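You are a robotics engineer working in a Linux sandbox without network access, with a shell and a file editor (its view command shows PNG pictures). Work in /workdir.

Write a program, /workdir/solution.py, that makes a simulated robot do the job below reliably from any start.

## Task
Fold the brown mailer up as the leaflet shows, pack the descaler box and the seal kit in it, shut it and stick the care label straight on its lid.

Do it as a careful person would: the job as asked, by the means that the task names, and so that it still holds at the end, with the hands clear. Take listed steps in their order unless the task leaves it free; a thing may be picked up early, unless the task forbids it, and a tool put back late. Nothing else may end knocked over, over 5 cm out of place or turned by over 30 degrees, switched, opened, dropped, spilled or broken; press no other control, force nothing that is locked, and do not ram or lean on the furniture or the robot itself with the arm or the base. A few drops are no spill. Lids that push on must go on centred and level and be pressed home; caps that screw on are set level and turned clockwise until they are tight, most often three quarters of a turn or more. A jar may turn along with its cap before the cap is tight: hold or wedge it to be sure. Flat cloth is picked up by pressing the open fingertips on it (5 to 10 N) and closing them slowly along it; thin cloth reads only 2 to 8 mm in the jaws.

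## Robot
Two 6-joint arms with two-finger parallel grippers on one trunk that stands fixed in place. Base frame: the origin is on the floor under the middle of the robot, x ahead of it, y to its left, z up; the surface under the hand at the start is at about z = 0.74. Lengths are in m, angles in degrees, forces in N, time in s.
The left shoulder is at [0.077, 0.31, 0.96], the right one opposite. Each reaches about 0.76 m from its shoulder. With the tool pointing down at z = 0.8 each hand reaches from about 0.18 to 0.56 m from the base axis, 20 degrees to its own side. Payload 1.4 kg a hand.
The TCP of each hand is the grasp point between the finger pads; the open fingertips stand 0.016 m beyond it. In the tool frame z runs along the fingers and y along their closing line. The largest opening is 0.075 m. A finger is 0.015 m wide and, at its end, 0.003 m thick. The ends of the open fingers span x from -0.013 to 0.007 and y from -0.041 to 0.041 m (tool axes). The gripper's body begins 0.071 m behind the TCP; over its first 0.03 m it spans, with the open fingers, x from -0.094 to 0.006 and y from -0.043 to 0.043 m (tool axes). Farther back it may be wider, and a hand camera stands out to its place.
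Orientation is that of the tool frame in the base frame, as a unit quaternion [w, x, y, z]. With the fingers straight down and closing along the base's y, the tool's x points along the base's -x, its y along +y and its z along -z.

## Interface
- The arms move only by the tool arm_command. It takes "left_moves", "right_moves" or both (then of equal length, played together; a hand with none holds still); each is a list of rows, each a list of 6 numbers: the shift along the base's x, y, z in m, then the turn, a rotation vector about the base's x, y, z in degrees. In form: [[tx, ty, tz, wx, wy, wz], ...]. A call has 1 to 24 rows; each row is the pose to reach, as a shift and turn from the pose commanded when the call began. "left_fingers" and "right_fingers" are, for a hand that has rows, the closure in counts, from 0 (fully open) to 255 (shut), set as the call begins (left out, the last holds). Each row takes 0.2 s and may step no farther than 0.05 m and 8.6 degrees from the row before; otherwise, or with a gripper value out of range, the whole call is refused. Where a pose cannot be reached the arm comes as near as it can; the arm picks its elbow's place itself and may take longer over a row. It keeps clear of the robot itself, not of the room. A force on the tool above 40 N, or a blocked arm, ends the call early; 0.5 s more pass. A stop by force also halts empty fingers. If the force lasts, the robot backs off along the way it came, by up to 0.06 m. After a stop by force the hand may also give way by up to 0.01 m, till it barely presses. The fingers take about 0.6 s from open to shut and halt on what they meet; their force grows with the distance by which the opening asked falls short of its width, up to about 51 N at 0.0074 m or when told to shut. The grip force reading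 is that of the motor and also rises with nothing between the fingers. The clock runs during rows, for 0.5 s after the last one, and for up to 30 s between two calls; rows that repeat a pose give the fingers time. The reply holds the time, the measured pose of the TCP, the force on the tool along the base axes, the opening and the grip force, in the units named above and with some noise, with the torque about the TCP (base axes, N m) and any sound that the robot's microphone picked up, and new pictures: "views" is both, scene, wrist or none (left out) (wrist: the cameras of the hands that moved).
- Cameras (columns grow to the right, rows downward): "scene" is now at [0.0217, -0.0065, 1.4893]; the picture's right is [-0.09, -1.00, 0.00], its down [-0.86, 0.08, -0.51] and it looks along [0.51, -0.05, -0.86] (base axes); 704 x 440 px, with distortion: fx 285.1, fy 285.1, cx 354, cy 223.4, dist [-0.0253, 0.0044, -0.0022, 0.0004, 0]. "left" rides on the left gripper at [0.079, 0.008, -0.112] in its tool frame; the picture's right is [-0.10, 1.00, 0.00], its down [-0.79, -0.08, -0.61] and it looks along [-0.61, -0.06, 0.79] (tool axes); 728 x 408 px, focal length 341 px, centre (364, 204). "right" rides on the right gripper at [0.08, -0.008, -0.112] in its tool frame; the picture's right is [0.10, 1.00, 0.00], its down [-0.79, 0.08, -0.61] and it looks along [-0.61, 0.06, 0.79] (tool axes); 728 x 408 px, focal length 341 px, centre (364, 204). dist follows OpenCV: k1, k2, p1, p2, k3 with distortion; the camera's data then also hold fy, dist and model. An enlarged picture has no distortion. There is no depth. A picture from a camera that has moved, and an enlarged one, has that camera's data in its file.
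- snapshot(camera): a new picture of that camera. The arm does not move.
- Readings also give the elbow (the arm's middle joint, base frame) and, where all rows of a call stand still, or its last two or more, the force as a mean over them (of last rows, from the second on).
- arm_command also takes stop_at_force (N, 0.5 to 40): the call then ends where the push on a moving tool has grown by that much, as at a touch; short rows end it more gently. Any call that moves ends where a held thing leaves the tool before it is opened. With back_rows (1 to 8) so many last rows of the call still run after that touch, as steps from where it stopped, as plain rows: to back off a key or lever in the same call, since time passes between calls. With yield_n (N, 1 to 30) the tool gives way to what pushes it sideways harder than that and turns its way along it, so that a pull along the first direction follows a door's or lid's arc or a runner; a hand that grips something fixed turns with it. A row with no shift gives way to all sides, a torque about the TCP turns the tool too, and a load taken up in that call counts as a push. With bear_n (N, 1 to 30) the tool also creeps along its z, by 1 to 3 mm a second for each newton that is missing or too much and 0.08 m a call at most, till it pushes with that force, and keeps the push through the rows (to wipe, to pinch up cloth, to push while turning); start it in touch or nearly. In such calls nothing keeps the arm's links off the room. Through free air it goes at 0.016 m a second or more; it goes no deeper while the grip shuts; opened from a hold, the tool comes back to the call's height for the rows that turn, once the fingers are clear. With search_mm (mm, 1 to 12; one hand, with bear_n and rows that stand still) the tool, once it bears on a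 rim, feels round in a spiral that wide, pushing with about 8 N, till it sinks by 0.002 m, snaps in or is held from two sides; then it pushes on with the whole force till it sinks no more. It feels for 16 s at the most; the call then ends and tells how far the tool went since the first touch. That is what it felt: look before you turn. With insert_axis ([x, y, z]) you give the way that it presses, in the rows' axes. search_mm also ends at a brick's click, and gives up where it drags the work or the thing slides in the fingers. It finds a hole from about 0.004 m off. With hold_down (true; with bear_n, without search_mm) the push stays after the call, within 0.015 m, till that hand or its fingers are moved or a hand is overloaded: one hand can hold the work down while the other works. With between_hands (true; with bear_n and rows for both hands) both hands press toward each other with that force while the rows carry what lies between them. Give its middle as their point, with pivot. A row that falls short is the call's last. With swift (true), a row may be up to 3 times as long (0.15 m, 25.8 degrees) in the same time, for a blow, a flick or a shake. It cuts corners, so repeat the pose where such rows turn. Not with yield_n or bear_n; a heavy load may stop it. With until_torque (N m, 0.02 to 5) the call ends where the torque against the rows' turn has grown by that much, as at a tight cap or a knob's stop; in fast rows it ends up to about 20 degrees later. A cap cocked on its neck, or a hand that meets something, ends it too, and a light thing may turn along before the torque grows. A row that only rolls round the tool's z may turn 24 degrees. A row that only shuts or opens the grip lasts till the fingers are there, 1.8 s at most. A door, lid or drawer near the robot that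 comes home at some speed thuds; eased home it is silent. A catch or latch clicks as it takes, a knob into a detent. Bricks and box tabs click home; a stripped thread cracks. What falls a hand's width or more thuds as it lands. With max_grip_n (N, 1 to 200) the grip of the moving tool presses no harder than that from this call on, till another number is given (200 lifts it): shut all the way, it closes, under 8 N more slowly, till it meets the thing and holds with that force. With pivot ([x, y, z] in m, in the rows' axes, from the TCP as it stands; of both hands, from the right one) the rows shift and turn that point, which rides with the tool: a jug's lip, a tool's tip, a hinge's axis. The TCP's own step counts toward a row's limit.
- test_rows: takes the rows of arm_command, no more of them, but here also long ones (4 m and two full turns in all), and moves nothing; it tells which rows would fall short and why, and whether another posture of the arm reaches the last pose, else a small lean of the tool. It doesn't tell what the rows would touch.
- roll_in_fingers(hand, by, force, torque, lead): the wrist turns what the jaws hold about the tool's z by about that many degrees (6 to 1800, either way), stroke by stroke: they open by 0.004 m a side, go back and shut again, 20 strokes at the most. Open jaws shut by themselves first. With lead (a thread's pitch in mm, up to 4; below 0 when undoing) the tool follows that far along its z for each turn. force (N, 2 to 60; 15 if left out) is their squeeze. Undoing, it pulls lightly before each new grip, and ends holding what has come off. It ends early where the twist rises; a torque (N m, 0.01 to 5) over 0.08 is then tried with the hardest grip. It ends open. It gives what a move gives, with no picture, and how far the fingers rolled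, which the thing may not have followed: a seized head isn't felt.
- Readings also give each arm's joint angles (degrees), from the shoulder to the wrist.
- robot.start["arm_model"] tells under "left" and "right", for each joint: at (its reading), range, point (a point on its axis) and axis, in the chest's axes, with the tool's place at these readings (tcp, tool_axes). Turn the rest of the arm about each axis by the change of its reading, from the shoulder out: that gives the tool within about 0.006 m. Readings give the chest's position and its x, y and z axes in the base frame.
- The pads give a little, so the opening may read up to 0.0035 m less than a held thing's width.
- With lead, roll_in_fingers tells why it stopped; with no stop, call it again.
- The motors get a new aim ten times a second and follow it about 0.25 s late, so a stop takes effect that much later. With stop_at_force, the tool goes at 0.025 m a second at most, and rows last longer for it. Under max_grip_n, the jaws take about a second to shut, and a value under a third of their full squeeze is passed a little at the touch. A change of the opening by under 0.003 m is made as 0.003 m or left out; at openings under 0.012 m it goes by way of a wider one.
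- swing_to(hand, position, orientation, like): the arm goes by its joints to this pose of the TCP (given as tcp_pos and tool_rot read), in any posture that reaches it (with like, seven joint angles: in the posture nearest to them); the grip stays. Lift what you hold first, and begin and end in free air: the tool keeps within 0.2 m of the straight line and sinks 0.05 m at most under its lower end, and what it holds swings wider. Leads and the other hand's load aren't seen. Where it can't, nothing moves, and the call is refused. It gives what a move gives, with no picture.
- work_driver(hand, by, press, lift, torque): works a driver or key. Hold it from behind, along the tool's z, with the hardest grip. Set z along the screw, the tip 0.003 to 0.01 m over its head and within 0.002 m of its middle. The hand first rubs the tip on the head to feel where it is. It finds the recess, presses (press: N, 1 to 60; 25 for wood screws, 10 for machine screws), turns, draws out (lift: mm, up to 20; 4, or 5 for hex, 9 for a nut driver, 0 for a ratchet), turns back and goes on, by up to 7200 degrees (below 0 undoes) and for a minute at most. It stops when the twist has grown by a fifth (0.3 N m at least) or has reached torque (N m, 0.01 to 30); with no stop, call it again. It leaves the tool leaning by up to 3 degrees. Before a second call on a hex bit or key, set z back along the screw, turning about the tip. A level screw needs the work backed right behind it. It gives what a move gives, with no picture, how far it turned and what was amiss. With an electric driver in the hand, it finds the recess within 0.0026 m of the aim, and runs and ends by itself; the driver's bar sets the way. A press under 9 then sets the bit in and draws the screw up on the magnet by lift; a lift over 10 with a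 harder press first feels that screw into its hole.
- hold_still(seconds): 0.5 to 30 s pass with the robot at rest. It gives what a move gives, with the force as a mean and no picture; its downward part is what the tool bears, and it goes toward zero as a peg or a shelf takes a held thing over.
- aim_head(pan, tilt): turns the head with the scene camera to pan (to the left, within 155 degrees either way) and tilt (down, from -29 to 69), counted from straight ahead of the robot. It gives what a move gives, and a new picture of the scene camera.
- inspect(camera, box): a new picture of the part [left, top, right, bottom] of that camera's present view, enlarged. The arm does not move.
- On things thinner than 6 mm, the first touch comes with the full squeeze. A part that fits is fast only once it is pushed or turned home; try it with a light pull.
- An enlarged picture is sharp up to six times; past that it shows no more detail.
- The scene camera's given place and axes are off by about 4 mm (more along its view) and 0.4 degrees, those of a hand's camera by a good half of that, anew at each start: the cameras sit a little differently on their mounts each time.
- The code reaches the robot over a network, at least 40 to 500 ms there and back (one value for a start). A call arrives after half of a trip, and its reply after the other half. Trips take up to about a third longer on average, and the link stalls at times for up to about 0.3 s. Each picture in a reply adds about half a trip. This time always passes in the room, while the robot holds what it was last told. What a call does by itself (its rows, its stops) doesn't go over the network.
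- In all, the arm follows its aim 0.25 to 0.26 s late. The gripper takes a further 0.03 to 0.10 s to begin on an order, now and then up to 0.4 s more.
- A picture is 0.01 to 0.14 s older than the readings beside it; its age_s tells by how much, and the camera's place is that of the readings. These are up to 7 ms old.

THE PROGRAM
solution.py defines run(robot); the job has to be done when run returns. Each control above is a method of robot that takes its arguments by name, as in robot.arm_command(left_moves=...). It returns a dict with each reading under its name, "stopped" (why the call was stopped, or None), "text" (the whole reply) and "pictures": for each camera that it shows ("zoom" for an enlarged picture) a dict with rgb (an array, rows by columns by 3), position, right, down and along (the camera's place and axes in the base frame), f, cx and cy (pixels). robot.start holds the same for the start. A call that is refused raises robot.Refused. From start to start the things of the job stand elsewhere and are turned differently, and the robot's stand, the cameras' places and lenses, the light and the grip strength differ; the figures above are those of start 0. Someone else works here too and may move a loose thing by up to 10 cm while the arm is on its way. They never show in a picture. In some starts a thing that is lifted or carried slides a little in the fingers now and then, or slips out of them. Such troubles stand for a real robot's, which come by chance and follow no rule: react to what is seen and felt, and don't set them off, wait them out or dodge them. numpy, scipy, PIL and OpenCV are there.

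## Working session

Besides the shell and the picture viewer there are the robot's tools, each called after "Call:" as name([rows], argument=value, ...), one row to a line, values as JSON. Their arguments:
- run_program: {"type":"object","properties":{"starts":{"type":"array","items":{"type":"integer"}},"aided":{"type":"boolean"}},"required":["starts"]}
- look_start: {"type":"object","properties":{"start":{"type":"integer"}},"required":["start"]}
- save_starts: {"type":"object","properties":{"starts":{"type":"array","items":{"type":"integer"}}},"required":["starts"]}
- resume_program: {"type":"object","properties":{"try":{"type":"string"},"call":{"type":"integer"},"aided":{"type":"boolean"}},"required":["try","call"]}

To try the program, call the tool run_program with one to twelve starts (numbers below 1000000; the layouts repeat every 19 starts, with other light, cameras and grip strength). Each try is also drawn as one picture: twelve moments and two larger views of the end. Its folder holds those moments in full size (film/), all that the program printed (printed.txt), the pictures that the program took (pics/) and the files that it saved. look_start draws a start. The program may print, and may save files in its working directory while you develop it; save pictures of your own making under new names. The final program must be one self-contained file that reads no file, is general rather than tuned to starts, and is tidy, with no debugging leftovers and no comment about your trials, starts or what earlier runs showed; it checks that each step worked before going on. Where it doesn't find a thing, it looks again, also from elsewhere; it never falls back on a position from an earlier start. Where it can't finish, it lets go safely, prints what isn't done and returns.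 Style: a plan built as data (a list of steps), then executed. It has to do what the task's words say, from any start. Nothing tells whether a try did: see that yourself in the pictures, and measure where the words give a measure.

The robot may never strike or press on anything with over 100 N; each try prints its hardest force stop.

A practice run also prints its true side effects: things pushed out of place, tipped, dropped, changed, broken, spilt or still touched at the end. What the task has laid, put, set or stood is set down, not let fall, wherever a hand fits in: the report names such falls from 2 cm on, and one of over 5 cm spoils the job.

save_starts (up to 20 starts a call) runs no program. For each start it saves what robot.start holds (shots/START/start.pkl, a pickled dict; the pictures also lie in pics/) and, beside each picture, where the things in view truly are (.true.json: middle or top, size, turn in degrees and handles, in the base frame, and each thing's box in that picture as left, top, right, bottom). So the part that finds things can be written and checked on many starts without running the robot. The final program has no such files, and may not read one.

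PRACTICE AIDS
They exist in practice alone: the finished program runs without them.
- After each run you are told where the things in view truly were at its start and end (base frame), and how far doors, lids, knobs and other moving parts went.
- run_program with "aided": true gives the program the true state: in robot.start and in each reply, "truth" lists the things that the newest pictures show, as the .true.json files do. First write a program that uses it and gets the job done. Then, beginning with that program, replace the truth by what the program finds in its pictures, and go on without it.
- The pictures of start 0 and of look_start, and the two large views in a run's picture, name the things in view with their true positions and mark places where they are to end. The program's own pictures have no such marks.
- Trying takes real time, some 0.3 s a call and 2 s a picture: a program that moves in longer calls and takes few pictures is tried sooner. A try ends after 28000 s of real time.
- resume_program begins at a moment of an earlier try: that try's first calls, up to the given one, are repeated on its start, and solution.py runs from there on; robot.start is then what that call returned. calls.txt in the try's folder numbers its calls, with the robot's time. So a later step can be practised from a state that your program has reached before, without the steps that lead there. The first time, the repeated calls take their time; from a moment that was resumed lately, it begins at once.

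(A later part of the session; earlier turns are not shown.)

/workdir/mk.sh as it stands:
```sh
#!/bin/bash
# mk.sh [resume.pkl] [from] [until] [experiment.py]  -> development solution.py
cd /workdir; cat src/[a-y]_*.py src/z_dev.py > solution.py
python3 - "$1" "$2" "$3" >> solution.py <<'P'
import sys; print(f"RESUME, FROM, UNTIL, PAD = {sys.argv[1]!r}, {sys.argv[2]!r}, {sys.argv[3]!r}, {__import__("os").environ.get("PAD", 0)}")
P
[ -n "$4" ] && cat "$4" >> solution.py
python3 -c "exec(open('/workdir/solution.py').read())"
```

View /workdir/scratch/v1.png

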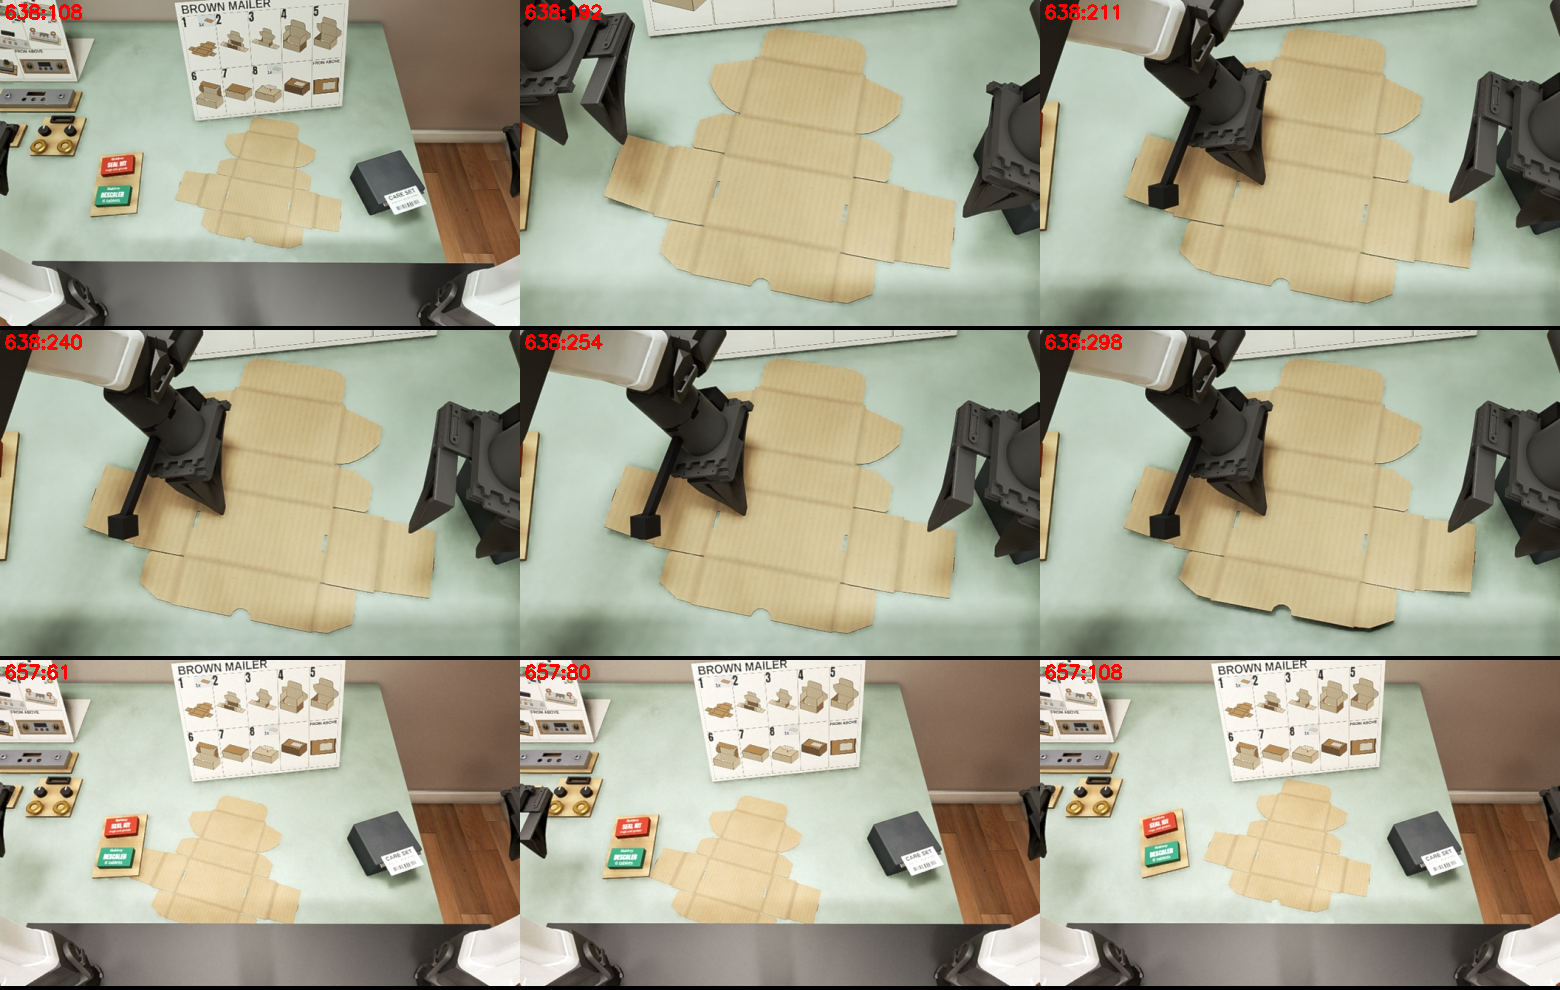

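```bash
cd /workdir; cat src/z_dev.py; cat tools/lg.py; cat scratch/t_pry.py
```

```text
# ---- development harness
import pickle, time, traceback, os
np.set_printoptions(precision=1, suppress=True, linewidth=200)
SHORT = lambda n: ''.join(w[0] for w in n.split()) if ' ' in n else n
DEV = dict(calls=0, looks=[], t0=time.time(), log=[], step='')
def T(rig): return {t['name']: t for t in rig.reply_any.get('truth') or []} if hasattr(rig, 'reply_any') else {}
_call = Rig.call
def call(self, name, **k):
    if time.time() - DEV.get('tl', 1e18) > 150: raise RuntimeError('CRAWL')
    DEV['tl'] = time.time(); DEV['calls'] += 1; r = _call(self, name, **k); self.reply_any = {'truth': r.get('truth')} if name != 'test_rows' else getattr(self, 'reply_any', {})
    extra = name != 'test_rows' and [l for l in r.get('text', '').split('\n') if re.search('heard|short|reach|meet|leant|stopped in', l)]
    if name == 'test_rows' and 'would fall short' in r['text']: print(' (eased)', end='')
    if extra: print('   !', DEV['calls'], ' / '.join(extra)[:230])
    DEV['log'].append((DEV['calls'], DEV['step'], name, {a: b for a, b in k.items() if 'moves' not in a}, {a: b for a, b in r.items() if a not in ('pictures',)}, {s: self.arms[s].true_pose(self.read_joints(s)) for s in HAND}, {s: self.arms[s].true_pose(self.joints[s]) for s in HAND}))
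    for t in r.get('truth') or []:
        if 'centre' in t and not t['name'].startswith('brown mailer ') and t['name'] in ('brown mailer', 'seal kit', 'descaler box', 'care label', 'care set board', 'label feeder'):
            c = np.array(t['centre']) * 1000; o = DEV.setdefault('where', {}).get(t['name']); DEV['where'][t['name']] = c; DEV.setdefault('first', {}).setdefault(t['name'], c); DEV.setdefault('last', {})[t['name']] = t
            near = min(np.linalg.norm(self.reading(s)[0] + TABLE_TOP - c) for s in HAND)
            if o is not None and np.linalg.norm(c - o) > 8 and (t['name'] in ('care set board', 'label feeder') or near > 40) and not ('slide' in DEV['step'] and t['name'] == 'brown mailer' and name == 'arm_command' and len(k) > 3): DEV.setdefault('moved', []).append(f"#{DEV['calls']} {t['name']} {(c - o).round()} near {near:.0f} in {DEV['step']}")
    DEV.setdefault('angles', {}).update(true_angles(T(self)))
    return r
Rig.call = call
def true_angles(t):
    a = {n: t['brown mailer ' + n] for n in PANELS if 'brown mailer ' + n in t}
    return {n: v['now'] for n, v in a.items() if 'now' in v}
_fm = find_mailer
def find_mailer(view, table, on_table, balls, frame, expected, loose, locked):
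    t0 = time.time(); out = _fm(view, table, on_table, balls, frame, expected, loose, locked); t = T(DEV['job'].rig); ta = DEV.get('angles', {}); m = t.get('brown mailer')
    e = vec(*(out[0].origin[:2] - np.array(m['centre'][:2]) * 1000), wrap(out[0].yaw - m['yaw'])) if m else None
    print(f"  #{DEV['calls']} {out[0].pose} e{e} s{out[2]:.2f}", ' '.join(f"{SHORT(n)}={out[1].get(n, 0):.0f}/{ta.get(n, np.nan):.0f}" for n in PANELS if n in loose or abs(ta.get(n, out[1].get(n, 0)) - out[1].get(n, 0)) > (13 if 'inner' in n or 'top' in n else 6)))
    DEV['looks'].append(dict(call=DEV['calls'], step=DEV['step'], view=tuple(view), table=table, frame=frame.pose, expected=expected, former=dict(DEV['job'].angles), loose=loose, locked=set(locked), truth=t, out=(out[0].pose, out[1], out[2])))
    return out
_Room = Room.__init__
def room_init(self, view, table, mailer, goods, label):
    goods = list(goods); _Room(self, view, table, mailer, goods, label)
    DEV.setdefault('rooms', []).append(dict(view=tuple(view), table=table, frame=DEV['job'].frame.pose, goods=[g.pose for g in goods], label=label and label.pose, truth=T(DEV['job'].rig)))
Room.__init__ = room_init
_wp = Room.work_place
def work_place(self, arms, stages, now):
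    g, least = _wp(self, arms, stages, now); print('  goal', g.pose, self.mailer_margins(stages[0].rim, g).round(), *(self.hand_margins(arms[s], stages[0].poses[s], g).round() for s in HAND), f'{least:.2f} now {self.work_strain(arms, stages, now):.2f}'); return g, least
def spy(cls, name, show):
    f = getattr(cls, name)
    def g(self, *a):
        r = f(self, *a); print(' ', name, show(r, *a)); return r
    setattr(cls, name, g)
spy(Job, 'lies_in_tray', lambda r, n: r); spy(Job, 'peel_label', lambda r, g, l: (r, tuple(g), l.pose))
_hoa = Rig.height_over_aim
def hoa(self, side):
    r = _hoa(self, side)
    if self.state(side, AHEAD)[0][2] > 40: print(f' h{r:.1f}', end='')
    return r
Rig.height_over_aim = hoa
spy(Room, 'edge_to_shove', lambda r, *a: r and r.pose)
_rl = refind_label
def refind_label(view, frame, height, doubt):
    r = _rl(view, frame, height, doubt)
    if doubt != .1 or height != FEEDER.height: print('  label', frame.into(r.frame.origin), round(wrap(r.frame.yaw - frame.yaw), 1), round(r.bottom), round(r.share, 2))
    return r
Room.work_place = work_place
_sight = Arm.sight
def sight(self, view, joints, faces):
    before = self.true_pose(joints)[0]; b = self.true_view(view, joints); ok = _sight(self, view, joints, faces)
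    if ok: s = self.sightings[-1]; a = self.true_view(view, joints); d = lambda v: np.linalg.norm(s.place + s.axes @ v.axes.T @ (before - v.place) - before); print(f' cal {d(b):.1f}>{d(a):.1f}', end='')
    else: print(' cal X', end='')
    return ok
Arm.sight = sight
_touch = Arm.touch
def touch(self, joints):
    low = lambda: (lambda p: (p[0] + (FINGERTIP + BLADE) @ p[1].T)[:, 2].min())(self.true_pose(joints)); a = low(); _touch(self, joints); print(f' touch {a:.1f}>{low():.1f}', end='')
Arm.touch = touch
def plain(o):
    if isinstance(o, tuple) and hasattr(o, '_fields'): return ('NT', type(o).__name__, [plain(v) for v in o])
    if isinstance(o, (list, tuple)): return type(o)(plain(v) for v in o)
    if isinstance(o, dict): return {k: plain(v) for k, v in o.items()}
    if type(o).__name__ in ('Job', 'Rig', 'Arm', 'Room', 'Frame'): return ('OB', type(o).__name__, {k: plain(v) for k, v in o.__dict__.items() if k not in ('robot', 'reply')})
    return o
def unplain(o):
    if isinstance(o, tuple) and len(o) == 3 and isinstance(o[0], str) and o[0] == 'NT': return globals()[o[1]](*map(unplain, o[2]))
    if isinstance(o, tuple) and len(o) == 3 and isinstance(o[0], str) and o[0] == 'OB': c = globals()[o[1]]; x = c.__new__(c); x.__dict__.update(unplain(o[2])); return x
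    if isinstance(o, (list, tuple)): return type(o)(unplain(v) for v in o)
    if isinstance(o, dict): return {k: unplain(v) for k, v in o.items()}
    return o
def tr(job, *names):
    t = T(job.rig); return ' '.join(f"{n[:4]} {job.frame.into(np.array(t[n]['centre']) * 1000 - TABLE_TOP).round()} y{wrap(t[n]['yaw'] - job.frame.yaw):.0f} t{t[n]['tilt']}" for n in names or ('seal kit', 'descaler box', 'care label') if n in t)
def keep(job, tag, side=None, names=()):
    v = job.hand_view(side) if side else job.close_up(job.frame, job.angles); a = job.rig.arms[side or 1]
    pickle.dump(dict(view=tuple(v), truth=T(job.rig), frame=job.frame.pose, table=job.table, pose=a.true_pose(job.rig.read_joints(side or 1))), open(f'k_{tag}.pkl', 'wb'))
    print(' #', DEV['calls'], tag, tr(job, *names), 'w', round(job.rig.opening(-1), 1), round(job.rig.opening(1), 1))
def stepwise(job, moves, frame=None, tag=None, every=0):
    frame = frame or job.frame; n = 0
    for m in moves:
        (side, ways), = m.ways.items()
        for k, w in enumerate(ways):
            job.rig.play([m._replace(ways={side: [w]}, wait=m.wait * (k == len(ways) - 1))], frame); n += 1
            if every and n % every == 0: keep(job, f'{tag}{n}'); keep(job, f'{tag}{n}h', side)
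_bo = Job.back_off
def back_off(self): DEV.setdefault('retries', []).append(f"{DEV['calls']} {DEV['step']}"); _bo(self)
Job.back_off = back_off
def dump(job, tag): pickle.dump((DEV['step'], DEV['calls'], plain(job)), open(f"{tag}_{DEV['calls']}.pkl", 'wb'))
def steps(job, first, last):
    for s in PLAN[[first in s.task for s in PLAN].index(True):[last in s.task for s in PLAN].index(True) + 1]:
        DEV['step'] = s.task; print(s.task); s.action(job, *s.arguments)
def run(robot):
    first = 0
    if RESUME:
        task, DEV['calls'], job = pickle.load(open('/workdir/runs/' + RESUME, 'rb')); job = unplain(job); job.rig.robot, job.rig.reply = robot, robot.start
        first = [s.task for s in PLAN].index(FROM or task) + (not FROM)
        job.__dict__ = {**Job(robot).__dict__, **job.__dict__}; job.rig.__dict__ = {**Rig(robot).__dict__, **job.rig.__dict__}
    else: job = Job(robot)
    DEV['job'] = job; end = 'DONE'
    try:
        if 'experiment' in globals(): experiment(job); return
        for n, step in list(enumerate(PLAN))[first:]:
            DEV['step'] = step.task; print(f'\n[{n}] {step.task}', end=''); job.attempt(step)
            pickle.dump((step.task, DEV['calls'], plain(job)), open(f"s{n:02d}_{DEV['calls']}.pkl", 'wb'))
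            if UNTIL and UNTIL in step.task: break
    except Trouble as e: end = f'TROUBLE in [{n}] {DEV["step"]}: {e}' if 'experiment' not in globals() else f'TROUBLE {e}'
    except Exception: end = 'CRASH ' + traceback.format_exc()[-700:]
    finally:
        pickle.dump((DEV['step'], DEV['calls'], plain(job)), open(f"end_{DEV['calls']}.pkl", 'wb'))
        for l in DEV['looks'] + DEV.get('rooms', []): l['view'] = (cv2.imencode('.png', l['view'][0])[1],) + l['view'][1:]
        pickle.dump({k: DEV.get(k) for k in ('looks', 'rooms', 'log')}, open('dev.pkl', 'wb'))
        print('MOVED', *DEV.get('moved', []), sep='\n  ')
        L = DEV.get('last', {}); summary = ''
        if 'brown mailer' in L:
            m = L['brown mailer']; F = Frame(*np.array(m['centre'][:2]) * 1000, m['yaw'])
            summary = f'box {F.pose} ' + ' '.join(f"{n[:4]} {F.into(np.array(L[n]['centre']) * 1000 - TABLE_TOP).round()} y{wrap(L[n]['yaw'] - F.yaw):.0f} t{L[n]['tilt']}" for n in ('seal kit', 'descaler box', 'care label') if n in L)
            summary += ' ' + ' '.join(f'{SHORT(n)}={v:.0f}' for n, v in DEV['angles'].items() if abs(v - 90) > 3.5 and abs(v) > 2)
        print('\n' + '=' * PAD + '\n', end, 'calls', DEV['calls'], 'real', round(time.time() - DEV['t0']), 'sim', job.rig.reply['t'], 'clicks', job.rig.clicks, 'retries', DEV.get('retries', []), DEV.get('say', summary))
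# lg.py run[.start] from to : per-call log with the true angles that changed
exec(open('/workdir/tools/L.py').read())
D=dev(sys.argv[1]); a,b=int(sys.argv[2]),int(sys.argv[3]); said={}; SHORT=lambda n:''.join(w[0] for w in n.split()) if ' ' in n else n
looks=D['looks']; prev=None
for n,step,name,k,r,meas,goal in D['log']:
    t={x['name']:x for x in r.get('truth') or []}; ta=tang(t); ch={q:v for q,v in ta.items() if abs(v-said.get(q,0))>1.9}; said.update(ch)
    f=[Frame(*l['out'][0]) for l in looks if l['call']<=n]; m=t.get('brown mailer')
    if a<=n<=b and name=='arm_command':
        f=f[-1] if f else AHEAD; o=f'#{n}'
        for s in HAND:
            if prev is None or np.abs(goal[s][0]-prev[s][0]).max()>.01 or f'{HAND[s]}_fingers' in k:
                p=meas[s][0]+meas[s][1]@FINGERTIP; g=goal[s][0]+goal[s][1]@FINGERTIP
                o+=f" {HAND[s][0]}{f.into(p).round().astype(int)}e{((p-g)@f.axes).round().astype(int)}w{r[HAND[s]+'_grip_width']*1000:.0f}"
        o+=' '+' '.join(f'{SHORT(q)}={v:.0f}' for q,v in ch.items())
        if m:
            key=(*m['centre'],m['yaw'],m['tilt'])
            if key!=said.get('m'): o+=f" @{np.array(m['centre'])*1000-(0,0,741)} {m['yaw']} t{m['tilt']}"; said['m']=key
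        print(re.sub(' +',' ',o))
    prev=goal
import sys,glob,re,collections
rows=[]
for d in sorted(glob.glob('runs/*_start*')):
    n=int(d[5:8])
    if n<int(sys.argv[1]): continue
    try: t=open(d+'/printed.txt').read()
    except: continue
    if '[7] pry' not in t: continue
    s=int(d.split('start')[1]); out=[]
    for k,name in ((7,'liw'),(8,'riw'),(9,'fw'),(10,'rlw')):
        m=re.search(r'\[%d\] pry.*?(?=\n\[\d+\]|\nMOVED)'%k,t,re.S)
        if m: out.append(','.join(x for x in re.findall(r' %s=-?\d+/(-?\d+|nan)'%name,m.group(0))))
    p=re.search(r'\[7\] pry.*?#\d+ (\[.*?\])',t).group(1)
    print(n,s,s%19,p,' | '.join(out))
```

```bash
cd /workdir
PAD=1900 ./mk.sh "" "" "pry up the front wall"
```

```text
(no output)
```

Call:
run_program(starts=[638,657,600,676,695], aided=true)

```text
start 638: the program ran to its end; ended at 564 s after 199 calls; force stops 0; side effects: cs box is still touched; picture: runs/133_start638/film.png
truly, at the start (base frame, m): brown mailer middle [0.279, 0.106, 0.741], turned -106.0 degrees; descaler box middle [0.337, 0.342, 0.758], turned -89.0 degrees; brown mailer inside top [0.283, 0.105, 0.742], turned -106.0 degrees; seal kit middle [0.421, 0.347, 0.758], turned -84.0 degrees; care label middle [0.308, -0.315, 0.815], turned -71.0 degrees; brown mailer right outer wall middle [0.249, 0.001, 0.741], turned to -0.0 degrees (shut 90.0, open 0.0); brown mailer right wall top middle [0.241, -0.03, 0.741], turned to -0.0 degrees (shut 90.0, open 0.0); brown mailer right back ear middle [0.323, -0.008, 0.741], turned to -0.0 degrees (shut 90.0, open 0.0); brown mailer right inner wall middle [0.232, -0.059, 0.741], turned to -0.0 degrees (shut 90.0, open 0.0); brown mailer left inner wall middle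 [0.326, 0.272, 0.741], turned to -0.0 degrees (shut 90.0, open 0.0); brown mailer left wall top middle [0.318, 0.242, 0.741], turned to -0.1 degrees (shut 90.0, open 0.0); brown mailer left outer wall middle [0.309, 0.212, 0.741], turned to 0.0 degrees (shut 90.0, open 0.0); brown mailer left front ear middle [0.236, 0.221, 0.741], turned to -0.0 degrees (shut 90.0, open 0.0); brown mailer right front ear middle [0.182, 0.032, 0.741], turned to 0.0 degrees (shut 90.0, open 0.0); brown mailer right lid wing middle [0.397, -0.025, 0.741], turned to -0.0 degrees (shut 90.0, open 0.0); care set board middle [0.379, 0.344, 0.745], turned -87.0 degrees
truly, at the end (base frame, m): brown mailer middle [0.335, 0.018, 0.741], turned -101.0 degrees; descaler box middle [0.333, 0.369, 0.757], turned -89.0 degrees; brown mailer inside top [0.339, 0.017, 0.742], turned -101.0 degrees; seal kit middle [0.416, 0.374, 0.757], turned -84.0 degrees; care label middle [0.308, -0.315, 0.815], turned -71.0 degrees; brown mailer left outer wall middle [0.357, 0.126, 0.741], turned to 0.4 degrees (shut 90.0, open 0.0); brown mailer left back ear middle [0.426, 0.1, 0.741], turned to 0.2 degrees (shut 90.0, open 0.0); brown mailer back wall middle [0.409, 0.003, 0.741], turned to 0.0 degrees (shut 90.0, open 0.0); brown mailer left wall top middle [0.363, 0.157, 0.741], turned to 3.4 degrees (shut 90.0, open 0.0); brown mailer left front ear middle [0.285, 0.128, 0.751], turned to 0.0 degrees (shut 90.0, open 0.0); brown mailer front wall middle [0.264, 0.032, 0.752], turned to 21.6 degrees (shut 90.0, open 0.0); brown mailer left inner wall middle [0.369, 0.186, 0.749], turned to 12.1 degrees (shut 90.0, open 0.0); brown mailer right inner wall middle [0.302, -0.149, 0.75], turned to 5.4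 degrees (shut 90.0, open 0.0); brown mailer right wall top middle [0.308, -0.12, 0.742], turned to 10.0 degrees (shut 90.0, open 0.0); brown mailer left lid wing middle [0.5, 0.081, 0.741], turned to 0.1 degrees (shut 90.0, open 0.0); brown mailer lid middle [0.481, -0.011, 0.741], turned to -0.0 degrees (shut 90.0, open 0.0)
truly, parts that move: brown mailer right outer wall turns from 90 (shut) to 0 (open) degrees: -0 at the start, -0 to 6.4 on the way, 0.7 at the end; brown mailer right wall top turns from 90 (shut) to 0 (open) degrees: -0 at the start, -0 to 25.6 on the way, 10 at the end; brown mailer right back ear turns from 90 (shut) to 0 (open) degrees: -0 at the start, -0 to 0.2 on the way, 0.2 at the end; brown mailer right inner wall turns from 90 (shut) to 0 (open) degrees: -0 at the start, -0 to 17.6 on the way, 5.4 at the end; brown mailer left inner wall turns from 90 (shut) to 0 (open) degrees: -0 at the start, -0 to 29.9 on the way, 12.1 at the end; brown mailer left wall top turns from 90 (shut) to 0 (open) degrees: -0.1 at the start, -0.1 to 15.9 on the way, 3.4 at the end; brown mailer left outer wall turns from 90 (shut) to 0 (open) degrees: 0 at the start, 0 to 0.7 on the way, 0.4 at the end; brown mailer left front ear turns from 90 (shut) to 0 (open) degrees: -0 at the start, -0 to -0 on the way, 0 at the end
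0.96 riw=7/2
  #185 [ 337.2   11.8 -101.7] e[ 2.2 -6.2  0.3] s0.96 riw=15/6

[9] pry up the front wall  #199 [ 337.9   11.6 -101.5] e[ 2.9 -6.4 -0.5] s0.97 fw=18/22
MOVED
  #52 descaler box [-4. 26. -1.] near 81 in clear the board out of the way
  #52 seal kit [-5. 27. -1.] near 77 in clear the board out of the way
  #52 care set board [-5. 26. -1.] near 69 in clear the board out of the way

============================================================================================================================================================================================================================================================================================================================================================================================================================================================================================================================================================================================================================================================================================================================================================================================================================================================================================================================================================================================================================================================================================================================================================================================================================================================================================================================================================================================================================================================================================================================================================================================================================================================================================================================================================================================================================================================================================================================================================================
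 DONE calls 199 real 384 sim 563.2 clicks 0 retries [] box [ 335.   18. -101.] seal [-365.   12.   17.] y17 t0 desc [-344.  -69.   17.] y12 t0 care [332.  37.  75.] y30 t0 fw=22 lwt=3 liw=12 rwt=10 riw=5

start 657: the program ran to its end; ended at 538 s after 198 calls; force stops 0; side effects: cs box is still touched; picture: runs/133_start657/film.png
truly, at the start (base frame, m): brown mailer middle [0.279, 0.106, 0.741], turned -106.0 degrees; descaler box middle [0.337, 0.342, 0.758], turned -89.0 degrees; brown mailer inside top [0.283, 0.105, 0.742], turned -106.0 degrees; seal kit middle [0.421, 0.347, 0.758], turned -84.0 degrees; care label middle [0.308, -0.315, 0.815], turned -71.0 degrees; brown mailer right outer wall middle [0.249, 0.001, 0.741], turned to -0.0 degrees (shut 90.0, open 0.0); brown mailer right wall top middle [0.241, -0.03, 0.741], turned to -0.0 degrees (shut 90.0, open 0.0); brown mailer right back ear middle [0.323, -0.008, 0.741], turned to -0.0 degrees (shut 90.0, open 0.0); brown mailer left inner wall middle [0.326, 0.272, 0.741], turned to -0.0 degrees (shut 90.0, open 0.0); brown mailer left wall top middle [0.318, 0.242, 0.741], turned to -0.1 degrees (shut 90.0, open 0.0); brown mailer right inner wall middle [0.232, -0.059, 0.741], turned to -0.0 degrees (shut 90.0, open 0.0); brown mailer left outer wall middle [0.309, 0.212, 0.741], turned to 0.0 degrees (shut 90.0, open 0.0); brown mailer left front ear middle [0.236, 0.221, 0.741], turned to -0.0 degrees (shut 90.0, open 0.0); brown mailer right front ear middle [0.182, 0.032, 0.741], turned to 0.0 degrees (shut 90.0, open 0.0); care set board middle [0.379, 0.344, 0.745], turned -87.0 degrees; brown mailer right lid wing middle [0.397, -0.025, 0.741], turned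 to -0.0 degrees (shut 90.0, open 0.0)
truly, at the end (base frame, m): brown mailer middle [0.339, 0.018, 0.741], turned -101.0 degrees; descaler box middle [0.336, 0.363, 0.757], turned -89.0 degrees; brown mailer inside top [0.343, 0.018, 0.742], turned -101.0 degrees; seal kit middle [0.42, 0.369, 0.757], turned -84.0 degrees; care label middle [0.308, -0.315, 0.815], turned -71.0 degrees; brown mailer left outer wall middle [0.36, 0.126, 0.741], turned to 0.0 degrees (shut 90.0, open 0.0); brown mailer left back ear middle [0.43, 0.101, 0.741], turned to 0.1 degrees (shut 90.0, open 0.0); brown mailer back wall middle [0.413, 0.004, 0.741], turned to 0.0 degrees (shut 90.0, open 0.0); brown mailer left wall top middle [0.366, 0.157, 0.741], turned to 1.0 degrees (shut 90.0, open 0.0); brown mailer left front ear middle [0.288, 0.129, 0.75], turned to 0.0 degrees (shut 90.0, open 0.0); brown mailer front wall middle [0.267, 0.032, 0.75], turned to 18.9 degrees (shut 90.0, open 0.0); brown mailer left inner wall middle [0.372, 0.186, 0.748], turned to 13.7 degrees (shut 90.0, open 0.0); brown mailer right inner wall middle [0.307, -0.149, 0.751], turned to 4.8 degrees (shut 90.0, open 0.0); brown mailer right wall top middle [0.312, -0.12, 0.742], turned to 11.2 degrees (shut 90.0, open 0.0); brown mailer left lid wing middle [0.504, 0.082, 0.741], turned to 0.1 degrees (shut 90.0, open 0.0); brown mailer lid middle [0.485, -0.01, 0.741], turned to -0.0 degrees (shut 90.0, open 0.0)
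truly, parts that move: brown mailer right outer wall turns from 90 (shut) to 0 (open) degrees: -0 at the start, -0 to 5.6 on the way, 0.7 at the end; brown mailer right wall top turns from 90 (shut) to 0 (open) degrees: -0 at the start, -0 to 28.5 on the way, 11.2 at the end; brown mailer right back ear turns from 90 (shut) to 0 (open) degrees: -0 at the start, -0 to 0.2 on the way, 0.2 at the end; brown mailer left inner wall turns from 90 (shut) to 0 (open) degrees: -0 at the start, -0.2 to 32.7 on the way, 13.7 at the end; brown mailer left wall top turns from 90 (shut) to 0 (open) degrees: -0.1 at the start, -0.1 to 14.9 on the way, 1 at the end; brown mailer right inner wall turns from 90 (shut) to 0 (open) degrees: -0 at the start, -0 to 17.1 on the way, 4.8 at the end; brown mailer left outer wall turns from 90 (shut) to 0 (open) degrees: 0 at the start, 0 to 0.6 on the way, 0 at the end; brown mailer left front ear turns from 90 (shut) to 0 (open) degrees: -0 at the start, -0 to -0 on the way, 0 at the end
0.3] s0.96 riw=7/2
  #184 [ 341.1   17.6 -101.3] e[ 2.1 -1.4 -0.3] s0.96 riw=15/5

[9] pry up the front wall  #198 [ 341.9   17.5 -101. ] e[ 2.9 -0.5 -0. ] s0.96 fw=15/19
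MOVED
  #52 descaler box [-2. 24.  0.] near 75 in clear the board out of the way
  #52 seal kit [-2. 22.  0.] near 74 in clear the board out of the way
  #52 care set board [-2. 23.  0.] near 64 in clear the board out of the way

============================================================================================================================================================================================================================================================================================================================================================================================================================================================================================================================================================================================================================================================================================================================================================================================================================================================================================================================================================================================================================================================================================================================================================================================================================================================================================================================================================================================================================================================================================================================================================================================================================================================================================================================================================================================================================================================================================================================================================================
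 DONE calls 198 real 359 sim 537.3 clicks 0 retries [] box [ 339.   18. -101.] seal [-360.   13.   17.] y17 t0 desc [-338.  -69.   17.] y12 t0 care [333.  33.  75.] y30 t0 fw=19 liw=14 rwt=11 riw=5

start 600: the program ran to its end; ended at 472 s after 187 calls; force stops 0; side effects: cs box is still touched; picture: runs/133_start600/film.png
truly, at the start (base frame, m): brown mailer middle [0.279, 0.106, 0.741], turned -106.0 degrees; descaler box middle [0.337, 0.342, 0.758], turned -89.0 degrees; brown mailer inside top [0.283, 0.105, 0.742], turned -106.0 degrees; seal kit middle [0.421, 0.347, 0.758], turned -84.0 degrees; care label middle [0.308, -0.315, 0.815], turned -71.0 degrees; brown mailer right outer wall middle [0.249, 0.001, 0.741], turned to -0.0 degrees (shut 90.0, open 0.0); brown mailer right wall top middle [0.241, -0.03, 0.741], turned to -0.0 degrees (shut 90.0, open 0.0); brown mailer right back ear middle [0.323, -0.008, 0.741], turned to -0.0 degrees (shut 90.0, open 0.0); care set board middle [0.379, 0.344, 0.745], turned -87.0 degrees; brown mailer right inner wall middle [0.232, -0.059, 0.741], turned to -0.0 degrees (shut 90.0, open 0.0); brown mailer left inner wall middle [0.326, 0.272, 0.741], turned to -0.0 degrees (shut 90.0, open 0.0); brown mailer right front ear middle [0.182, 0.032, 0.741], turned to 0.0 degrees (shut 90.0, open 0.0); brown mailer back wall middle [0.352, 0.086, 0.741], turned to -0.0 degrees (shut 90.0, open 0.0); brown mailer left wall top middle [0.318, 0.242, 0.741], turned to -0.1 degrees (shut 90.0, open 0.0); brown mailer right lid wing middle [0.397, -0.025, 0.741], turned to -0.0 degrees (shut 90.0, open 0.0); brown mailer front wall middle [0.207, 0.127, 0.741], turned to 0.0 degrees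 (shut 90.0, open 0.0)
truly, at the end (base frame, m): brown mailer middle [0.337, 0.03, 0.741], turned -102.0 degrees; descaler box middle [0.334, 0.361, 0.757], turned -81.0 degrees; brown mailer inside top [0.341, 0.029, 0.742], turned -102.0 degrees; seal kit middle [0.416, 0.377, 0.757], turned -76.0 degrees; care label middle [0.308, -0.315, 0.815], turned -71.0 degrees; brown mailer left outer wall middle [0.36, 0.137, 0.741], turned to 0.5 degrees (shut 90.0, open 0.0); brown mailer left back ear middle [0.429, 0.11, 0.741], turned to 0.2 degrees (shut 90.0, open 0.0); brown mailer back wall middle [0.41, 0.014, 0.741], turned to 0.0 degrees (shut 90.0, open 0.0); brown mailer left wall top middle [0.367, 0.168, 0.742], turned to 3.2 degrees (shut 90.0, open 0.0); brown mailer left front ear middle [0.288, 0.141, 0.75], turned to 0.0 degrees (shut 90.0, open 0.0); brown mailer front wall middle [0.265, 0.046, 0.75], turned to 18.4 degrees (shut 90.0, open 0.0); brown mailer left inner wall middle [0.373, 0.197, 0.75], turned to 13.8 degrees (shut 90.0, open 0.0); brown mailer right inner wall middle [0.3, -0.137, 0.749], turned to 4.3 degrees (shut 90.0, open 0.0); brown mailer right wall top middle [0.306, -0.108, 0.742], turned to 8.7 degrees (shut 90.0, open 0.0); brown mailer left lid wing middle [0.503, 0.089, 0.741], turned to 0.2 degrees (shut 90.0, open 0.0); brown mailer lid middle [0.482, -0.002, 0.741], turned to -0.0 degrees (shut 90.0, open 0.0)
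truly, parts that move: brown mailer right outer wall turns from 90 (shut) to 0 (open) degrees: -0 at the start, -0 to 2.9 on the way, 0.4 at the end; brown mailer right wall top turns from 90 (shut) to 0 (open) degrees: -0 at the start, -0 to 24.3 on the way, 8.7 at the end; brown mailer right back ear turns from 90 (shut) to 0 (open) degrees: -0 at the start, -0 to 0.2 on the way, 0.2 at the end; brown mailer right inner wall turns from 90 (shut) to 0 (open) degrees: -0 at the start, -0 to 17.2 on the way, 4.3 at the end; brown mailer left inner wall turns from 90 (shut) to 0 (open) degrees: -0 at the start, -0 to 33 on the way, 13.8 at the end; brown mailer right front ear turns from 90 (shut) to 0 (open) degrees: 0 at the start, 0 to 0 on the way, 0 at the end; brown mailer back wall turns from 90 (shut) to 0 (open) degrees: -0 at the start, -0.1 to 0.1 on the way, 0 at the end; brown mailer left wall top turns from 90 (shut) to 0 (open) degrees: -0.1 at the start, -0.1 to 15.7 on the way, 3.2 at the end
he front wall  #187 [ 341.    23.8 -102.1] e[ 4.  -6.2 -0.1] s0.97 fw=15/18
MOVED
  #52 descaler box [-7. 27.  0.] near 82 in clear the board out of the way
  #52 seal kit [-8. 34.  0.] near 82 in clear the board out of the way
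  #52 care set board [-8. 30.  0.] near 73 in clear the board out of the way
  #69 descaler box [ 4. -8. -1.] near 211 in slide the blank to where both hands reach it

============================================================================================================================================================================================================================================================================================================================================================================================================================================================================================================================================================================================================================================================================================================================================================================================================================================================================================================================================================================================================================================================================================================================================================================================================================================================================================================================================================================================================================================================================================================================================================================================================================================================================================================================================================================================================================================================================================================================================================================
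 DONE calls 187 real 332 sim 471.8 clicks 0 retries [] box [ 337.   30. -102.] seal [-356.    5.   17.] y26 t0 desc [-323.  -72.   17.] y21 t0 care [343.  43.  75.] y31 t0 fw=18 lwt=3 liw=14 rwt=9 riw=4

start 676: the program ran to its end; ended at 538 s after 205 calls; force stops 0; side effects: cs box is still touched; picture: runs/133_start676/film.png
truly, at the start (base frame, m): brown mailer middle [0.279, 0.106, 0.741], turned -106.0 degrees; descaler box middle [0.337, 0.342, 0.758], turned -89.0 degrees; brown mailer inside top [0.283, 0.105, 0.742], turned -106.0 degrees; seal kit middle [0.421, 0.347, 0.758], turned -84.0 degrees; care label middle [0.308, -0.315, 0.815], turned -71.0 degrees; brown mailer left wall top middle [0.318, 0.242, 0.741], turned to -0.1 degrees (shut 90.0, open 0.0); brown mailer right wall top middle [0.241, -0.03, 0.741], turned to -0.0 degrees (shut 90.0, open 0.0); brown mailer left outer wall middle [0.309, 0.212, 0.741], turned to 0.0 degrees (shut 90.0, open 0.0); brown mailer right inner wall middle [0.232, -0.059, 0.741], turned to -0.0 degrees (shut 90.0, open 0.0); brown mailer left inner wall middle [0.326, 0.272, 0.741], turned to -0.0 degrees (shut 90.0, open 0.0); brown mailer right outer wall middle [0.249, 0.001, 0.741], turned to -0.0 degrees (shut 90.0, open 0.0); brown mailer right back ear middle [0.323, -0.008, 0.741], turned to -0.0 degrees (shut 90.0, open 0.0); brown mailer left front ear middle [0.236, 0.221, 0.741], turned to -0.0 degrees (shut 90.0, open 0.0); brown mailer left back ear middle [0.376, 0.181, 0.741], turned to 0.0 degrees (shut 90.0, open 0.0); care set board middle [0.379, 0.344, 0.745], turned -87.0 degrees; brown mailer right front ear middle [0.182, 0.032, 0.741], turned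 to 0.0 degrees (shut 90.0, open 0.0)
truly, at the end (base frame, m): brown mailer middle [0.337, 0.037, 0.741], turned -102.0 degrees; descaler box middle [0.362, 0.332, 0.757], turned -72.0 degrees; brown mailer inside top [0.341, 0.037, 0.742], turned -102.0 degrees; seal kit middle [0.44, 0.36, 0.757], turned -67.0 degrees; care label middle [0.308, -0.315, 0.815], turned -71.0 degrees; brown mailer left outer wall middle [0.36, 0.145, 0.741], turned to 0.0 degrees (shut 90.0, open 0.0); brown mailer left back ear middle [0.429, 0.118, 0.741], turned to 0.1 degrees (shut 90.0, open 0.0); brown mailer back wall middle [0.411, 0.022, 0.741], turned to 0.0 degrees (shut 90.0, open 0.0); brown mailer left wall top middle [0.367, 0.176, 0.741], turned to 4.0 degrees (shut 90.0, open 0.0); brown mailer left front ear middle [0.288, 0.148, 0.75], turned to 0.0 degrees (shut 90.0, open 0.0); brown mailer front wall middle [0.266, 0.053, 0.751], turned to 19.7 degrees (shut 90.0, open 0.0); brown mailer left inner wall middle [0.373, 0.204, 0.749], turned to 12.6 degrees (shut 90.0, open 0.0); brown mailer right inner wall middle [0.301, -0.13, 0.748], turned to 4.9 degrees (shut 90.0, open 0.0); brown mailer right wall top middle [0.308, -0.101, 0.742], turned to 8.2 degrees (shut 90.0, open 0.0); brown mailer left lid wing middle [0.503, 0.098, 0.741], turned to 0.2 degrees (shut 90.0, open 0.0); brown mailer lid middle [0.483, 0.006, 0.741], turned to -0.0 degrees (shut 90.0, open 0.0)
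truly, parts that move: brown mailer left wall top turns from 90 (shut) to 0 (open) degrees: -0.1 at the start, -0.1 to 16.6 on the way, 4 at the end; brown mailer right wall top turns from 90 (shut) to 0 (open) degrees: -0 at the start, -0 to 23.1 on the way, 8.2 at the end; brown mailer left outer wall turns from 90 (shut) to 0 (open) degrees: 0 at the start, 0 to 0.7 on the way, 0 at the end; brown mailer right inner wall turns from 90 (shut) to 0 (open) degrees: -0 at the start, -0 to 17.6 on the way, 4.9 at the end; brown mailer left inner wall turns from 90 (shut) to 0 (open) degrees: -0 at the start, -0.3 to 30.8 on the way, 12.6 at the end; brown mailer right outer wall turns from 90 (shut) to 0 (open) degrees: -0 at the start, -0 to 3.2 on the way, 0.2 at the end; brown mailer right back ear turns from 90 (shut) to 0 (open) degrees: -0 at the start, -0 to 0.2 on the way, 0.2 at the end; brown mailer left front ear turns from 90 (shut) to 0 (open) degrees: -0 at the start, -0 to -0 on the way, 0 at the end
] near 76 in clear the board out of the way
  #52 care set board [ 0. 23.  0.] near 65 in clear the board out of the way
  #68 descaler box [ 24. -34.   0.] near 172 in slide the blank to where both hands reach it
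  #68 seal kit [19. -9.  0.] near 217 in slide the blank to where both hands reach it
  #70 care set board [ 22. -22.   0.] near 174 in slide the blank to where both hands reach it

============================================================================================================================================================================================================================================================================================================================================================================================================================================================================================================================================================================================================================================================================================================================================================================================================================================================================================================================================================================================================================================================================================================================================================================================================================================================================================================================================================================================================================================================================================================================================================================================================================================================================================================================================================================================================================================================================================================================================================================
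 DONE calls 205 real 377 sim 538.0 clicks 0 retries [] box [ 337.   37. -102.] seal [-337.   34.   17.] y35 t0 desc [-294.  -37.   17.] y30 t0 care [350.  45.  75.] y31 t0 fw=20 lwt=4 liw=13 rwt=8 riw=5

start 695: the program ran to its end; ended at 566 s after 201 calls; force stops 0; side effects: cs box is still touched; picture: runs/133_start695/film.png
truly, at the start (base frame, m): brown mailer middle [0.279, 0.106, 0.741], turned -106.0 degrees; descaler box middle [0.337, 0.342, 0.758], turned -89.0 degrees; brown mailer inside top [0.283, 0.105, 0.742], turned -106.0 degrees; seal kit middle [0.421, 0.347, 0.758], turned -84.0 degrees; care label middle [0.308, -0.315, 0.815], turned -71.0 degrees; brown mailer right wall top middle [0.241, -0.03, 0.741], turned to -0.0 degrees (shut 90.0, open 0.0); brown mailer right outer wall middle [0.249, 0.001, 0.741], turned to -0.0 degrees (shut 90.0, open 0.0); brown mailer right back ear middle [0.323, -0.008, 0.741], turned to -0.0 degrees (shut 90.0, open 0.0); brown mailer right inner wall middle [0.232, -0.059, 0.741], turned to -0.0 degrees (shut 90.0, open 0.0); brown mailer right front ear middle [0.182, 0.032, 0.741], turned to 0.0 degrees (shut 90.0, open 0.0); brown mailer right lid wing middle [0.397, -0.025, 0.741], turned to -0.0 degrees (shut 90.0, open 0.0); brown mailer back wall middle [0.352, 0.086, 0.741], turned to -0.0 degrees (shut 90.0, open 0.0); brown mailer left inner wall middle [0.326, 0.272, 0.741], turned to -0.0 degrees (shut 90.0, open 0.0); brown mailer left wall top middle [0.318, 0.242, 0.741], turned to -0.1 degrees (shut 90.0, open 0.0); brown mailer left front ear middle [0.236, 0.221, 0.741], turned to -0.0 degrees (shut 90.0, open 0.0); brown mailer front wall middle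 [0.207, 0.127, 0.741], turned to 0.0 degrees (shut 90.0, open 0.0)
truly, at the end (base frame, m): brown mailer middle [0.336, 0.034, 0.741], turned -102.0 degrees; descaler box middle [0.333, 0.369, 0.757], turned -88.0 degrees; brown mailer inside top [0.339, 0.033, 0.742], turned -102.0 degrees; seal kit middle [0.416, 0.375, 0.757], turned -83.0 degrees; care label middle [0.308, -0.315, 0.815], turned -71.0 degrees; brown mailer left outer wall middle [0.358, 0.142, 0.741], turned to 0.5 degrees (shut 90.0, open 0.0); brown mailer left back ear middle [0.427, 0.116, 0.741], turned to 0.2 degrees (shut 90.0, open 0.0); brown mailer back wall middle [0.409, 0.019, 0.741], turned to 0.0 degrees (shut 90.0, open 0.0); brown mailer left wall top middle [0.364, 0.173, 0.742], turned to 6.4 degrees (shut 90.0, open 0.0); brown mailer left front ear middle [0.285, 0.145, 0.75], turned to 0.0 degrees (shut 90.0, open 0.0); brown mailer front wall middle [0.264, 0.049, 0.75], turned to 19.4 degrees (shut 90.0, open 0.0); brown mailer left inner wall middle [0.37, 0.201, 0.75], turned to 9.5 degrees (shut 90.0, open 0.0); brown mailer right inner wall middle [0.301, -0.133, 0.748], turned to 4.2 degrees (shut 90.0, open 0.0); brown mailer right wall top middle [0.307, -0.104, 0.742], turned to 8.6 degrees (shut 90.0, open 0.0); brown mailer left lid wing middle [0.501, 0.096, 0.741], turned to 0.1 degrees (shut 90.0, open 0.0); brown mailer lid middle [0.481, 0.004, 0.741], turned to -0.0 degrees (shut 90.0, open 0.0)
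truly, parts that move: brown mailer right wall top turns from 90 (shut) to 0 (open) degrees: -0 at the start, -0 to 24.1 on the way, 8.6 at the end; brown mailer right outer wall turns from 90 (shut) to 0 (open) degrees: -0 at the start, -0 to 1.6 on the way, 0.2 at the end; brown mailer right back ear turns from 90 (shut) to 0 (open) degrees: -0 at the start, -0 to 0.2 on the way, 0.2 at the end; brown mailer right inner wall turns from 90 (shut) to 0 (open) degrees: -0 at the start, -0 to 17.1 on the way, 4.2 at the end; brown mailer right front ear turns from 90 (shut) to 0 (open) degrees: 0 at the start, 0 to 0 on the way, 0 at the end; brown mailer right lid wing turns from 90 (shut) to 0 (open) degrees: -0 at the start, -0 to 0.2 on the way, 0.2 at the end; brown mailer back wall turns from 90 (shut) to 0 (open) degrees: -0 at the start, -0.1 to 0.1 on the way, 0 at the end; brown mailer left inner wall turns from 90 (shut) to 0 (open) degrees: -0 at the start, -0 to 25 on the way, 9.5 at the end
.1] s0.97 riw=10/4

[9] pry up the front wall  #187 [ 345.    34.6 -101.8] e[10.  -0.4  0.2] s0.98 fw=2/0
  #201 [ 345.4   34.3 -101.3] e[9.4 0.3 0.7] s0.98 fw=17/19
MOVED
  #52 descaler box [-4. 26. -1.] near 79 in clear the board out of the way
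  #52 seal kit [-5. 28. -1.] near 78 in clear the board out of the way
  #52 care set board [-5. 27. -1.] near 69 in clear the board out of the way

============================================================================================================================================================================================================================================================================================================================================================================================================================================================================================================================================================================================================================================================================================================================================================================================================================================================================================================================================================================================================================================================================================================================================================================================================================================================================================================================================================================================================================================================================================================================================================================================================================================================================================================================================================================================================================================================================================================================================================================
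 DONE calls 201 real 379 sim 565.3 clicks 0 retries [] box [ 336.   34. -102.] seal [-350.    7.   17.] y19 t0 desc [-327.  -73.   17.] y14 t0 care [347.  45.  75.] y31 t0 fw=19 lwt=6 liw=10 rwt=9 riw=4
```

```bash
cd /workdir; python3 scratch/t_pry.py 133; sed -n '/\[3\]/,/\[5\]/p' runs/133_start676/printed.txt | cut -c1-200; sed -n '/\[7\]/,/MOVED/p' runs/133_start638/printed.txt | cut -c1-200; python3 tools/lg.py 133.638 156 172
```

```text
133 600 11 [ 340.    23.9 -102.7] 14 | 4 | 18
133 638 11 [ 337.2   11.4 -101.8] 12 | 2,6 | 22
133 657 11 [ 341.3   17.3 -101.4] 14 | 2,5 | 19
133 676 11 [ 333.2   35.1 -102.3] 13 | 5 | 0,20
133 695 11 [ 344.4   34.6 -102.2] 10 | 4 | 0,19
[3] clear the board out of the way  edge_to_shove [377.6 284.8 -86.9]
  #60 [ 275.9  103.8 -105.5] e[-3.1 -2.2  0.5] s0.91 

[4] slide the blank to where both hands reach it  goal [ 319.9   58.8 -107.5] [ 4. 58. 28.] [94. -7. 27. 16.] [ 88.   3.  40. 102.] 7.26 now 29.93
  #71 [ 317.3   60.1 -106.3] e[-3.7 -1.9  0.7] s0.96 
  #75 [ 317.2   60.1 -106.3] e[-3.8 -1.9  0.7] s0.95 
  goal [ 331.   33. -101.] [-8. 88. 42.] [91.  4. 31. 15.] [ 86.   0.  18. 103.] 7.50 now 10.75
  #84 [ 333.1   34.7 -102.4] e[-2.9 -2.3  0.6] s0.95 
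  #88 [ 333.1   34.6 -102.4] e[-2.9 -2.4  0.6] s0.95 
  goal [ 333.1   31.6 -101.4] [-10.  96.  51.] [91.  5. 23. 15.] [89.  3. 20.  5.] 8.42 now 8.47

[5] measure the arms cal 0.9>0.5 cal 1.4>0.9 cal 1.2>0.9 cal 0.8>0.4 cal 1.8>1.0 cal 2.0>1.3 cal 1.4>0.3 cal 2.1>1.8 touch 1.1>1.0  #114 [ 333.3   34.7 -102.3] e[-3.7 -2.3  0.7] s0.94 
[7] pry up the left side flap  #139 [ 337.2   11.4 -101.8] e[ 2.2 -6.6  0.2] s0.95 
  #152 [ 337.4   11.6 -101.8] e[ 2.4 -6.4  0.2] s0.96 liw=18/12

[8] pry up the right side flap  #155 [ 337.6   11.5 -101.8] e[ 2.6 -6.5  0.2] s0.96 
  #159 [ 337.4   11.4 -101.7] e[ 2.4 -6.6  0.3] s0.96 
  #172 [ 337.3   11.6 -101.7] e[ 2.3 -6.4  0.3] s0.96 riw=7/2
  #185 [ 337.2   11.8 -101.7] e[ 2.2 -6.2  0.3] s0.96 riw=15/6

[9] pry up the front wall  #199 [ 337.9   11.6 -101.5] e[ 2.9 -6.4 -0.5] s0.97 fw=18/22
MOVED
#157 l[-46 13 0]e[-1 -2 -3]w0 @[335. 18. 0.] -102.0 t0
#158 l[-46 11 -2]e[-1 -4 -5]w0 
#160 r[173 -14 17]e[0 1 0]w75 
#161 r[170 -15 3]e[1 0 1]w75 
#162 r[160 -17 4]e[-2 -2 2]w75 
#163 r[168 -15 4]e[-1 1 2]w75 
#164 r[160 -17 4]e[-2 -2 2]w75 
#165 r[156 -17 30]e[-1 -2 2]w75 row=2 rwt=11 riw=11
#166 r[169 -15 4]e[0 0 2]w75 rwt=1 riw=1
#167 r[160 -18 4]e[-2 -2 2]w75 row=0
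#168 r[147 -18 44]e[ 2 -3 1]w75 row=3 rwt=20 riw=16
#169 r[172 -15 9]e[ 1 0 -1]w75 row=-0 rwt=5 riw=2
#170 r[174 -15 79]e[ 2 0 -1]w75 
#171 r[191 -20 116]e[1 0 1]w75 
```

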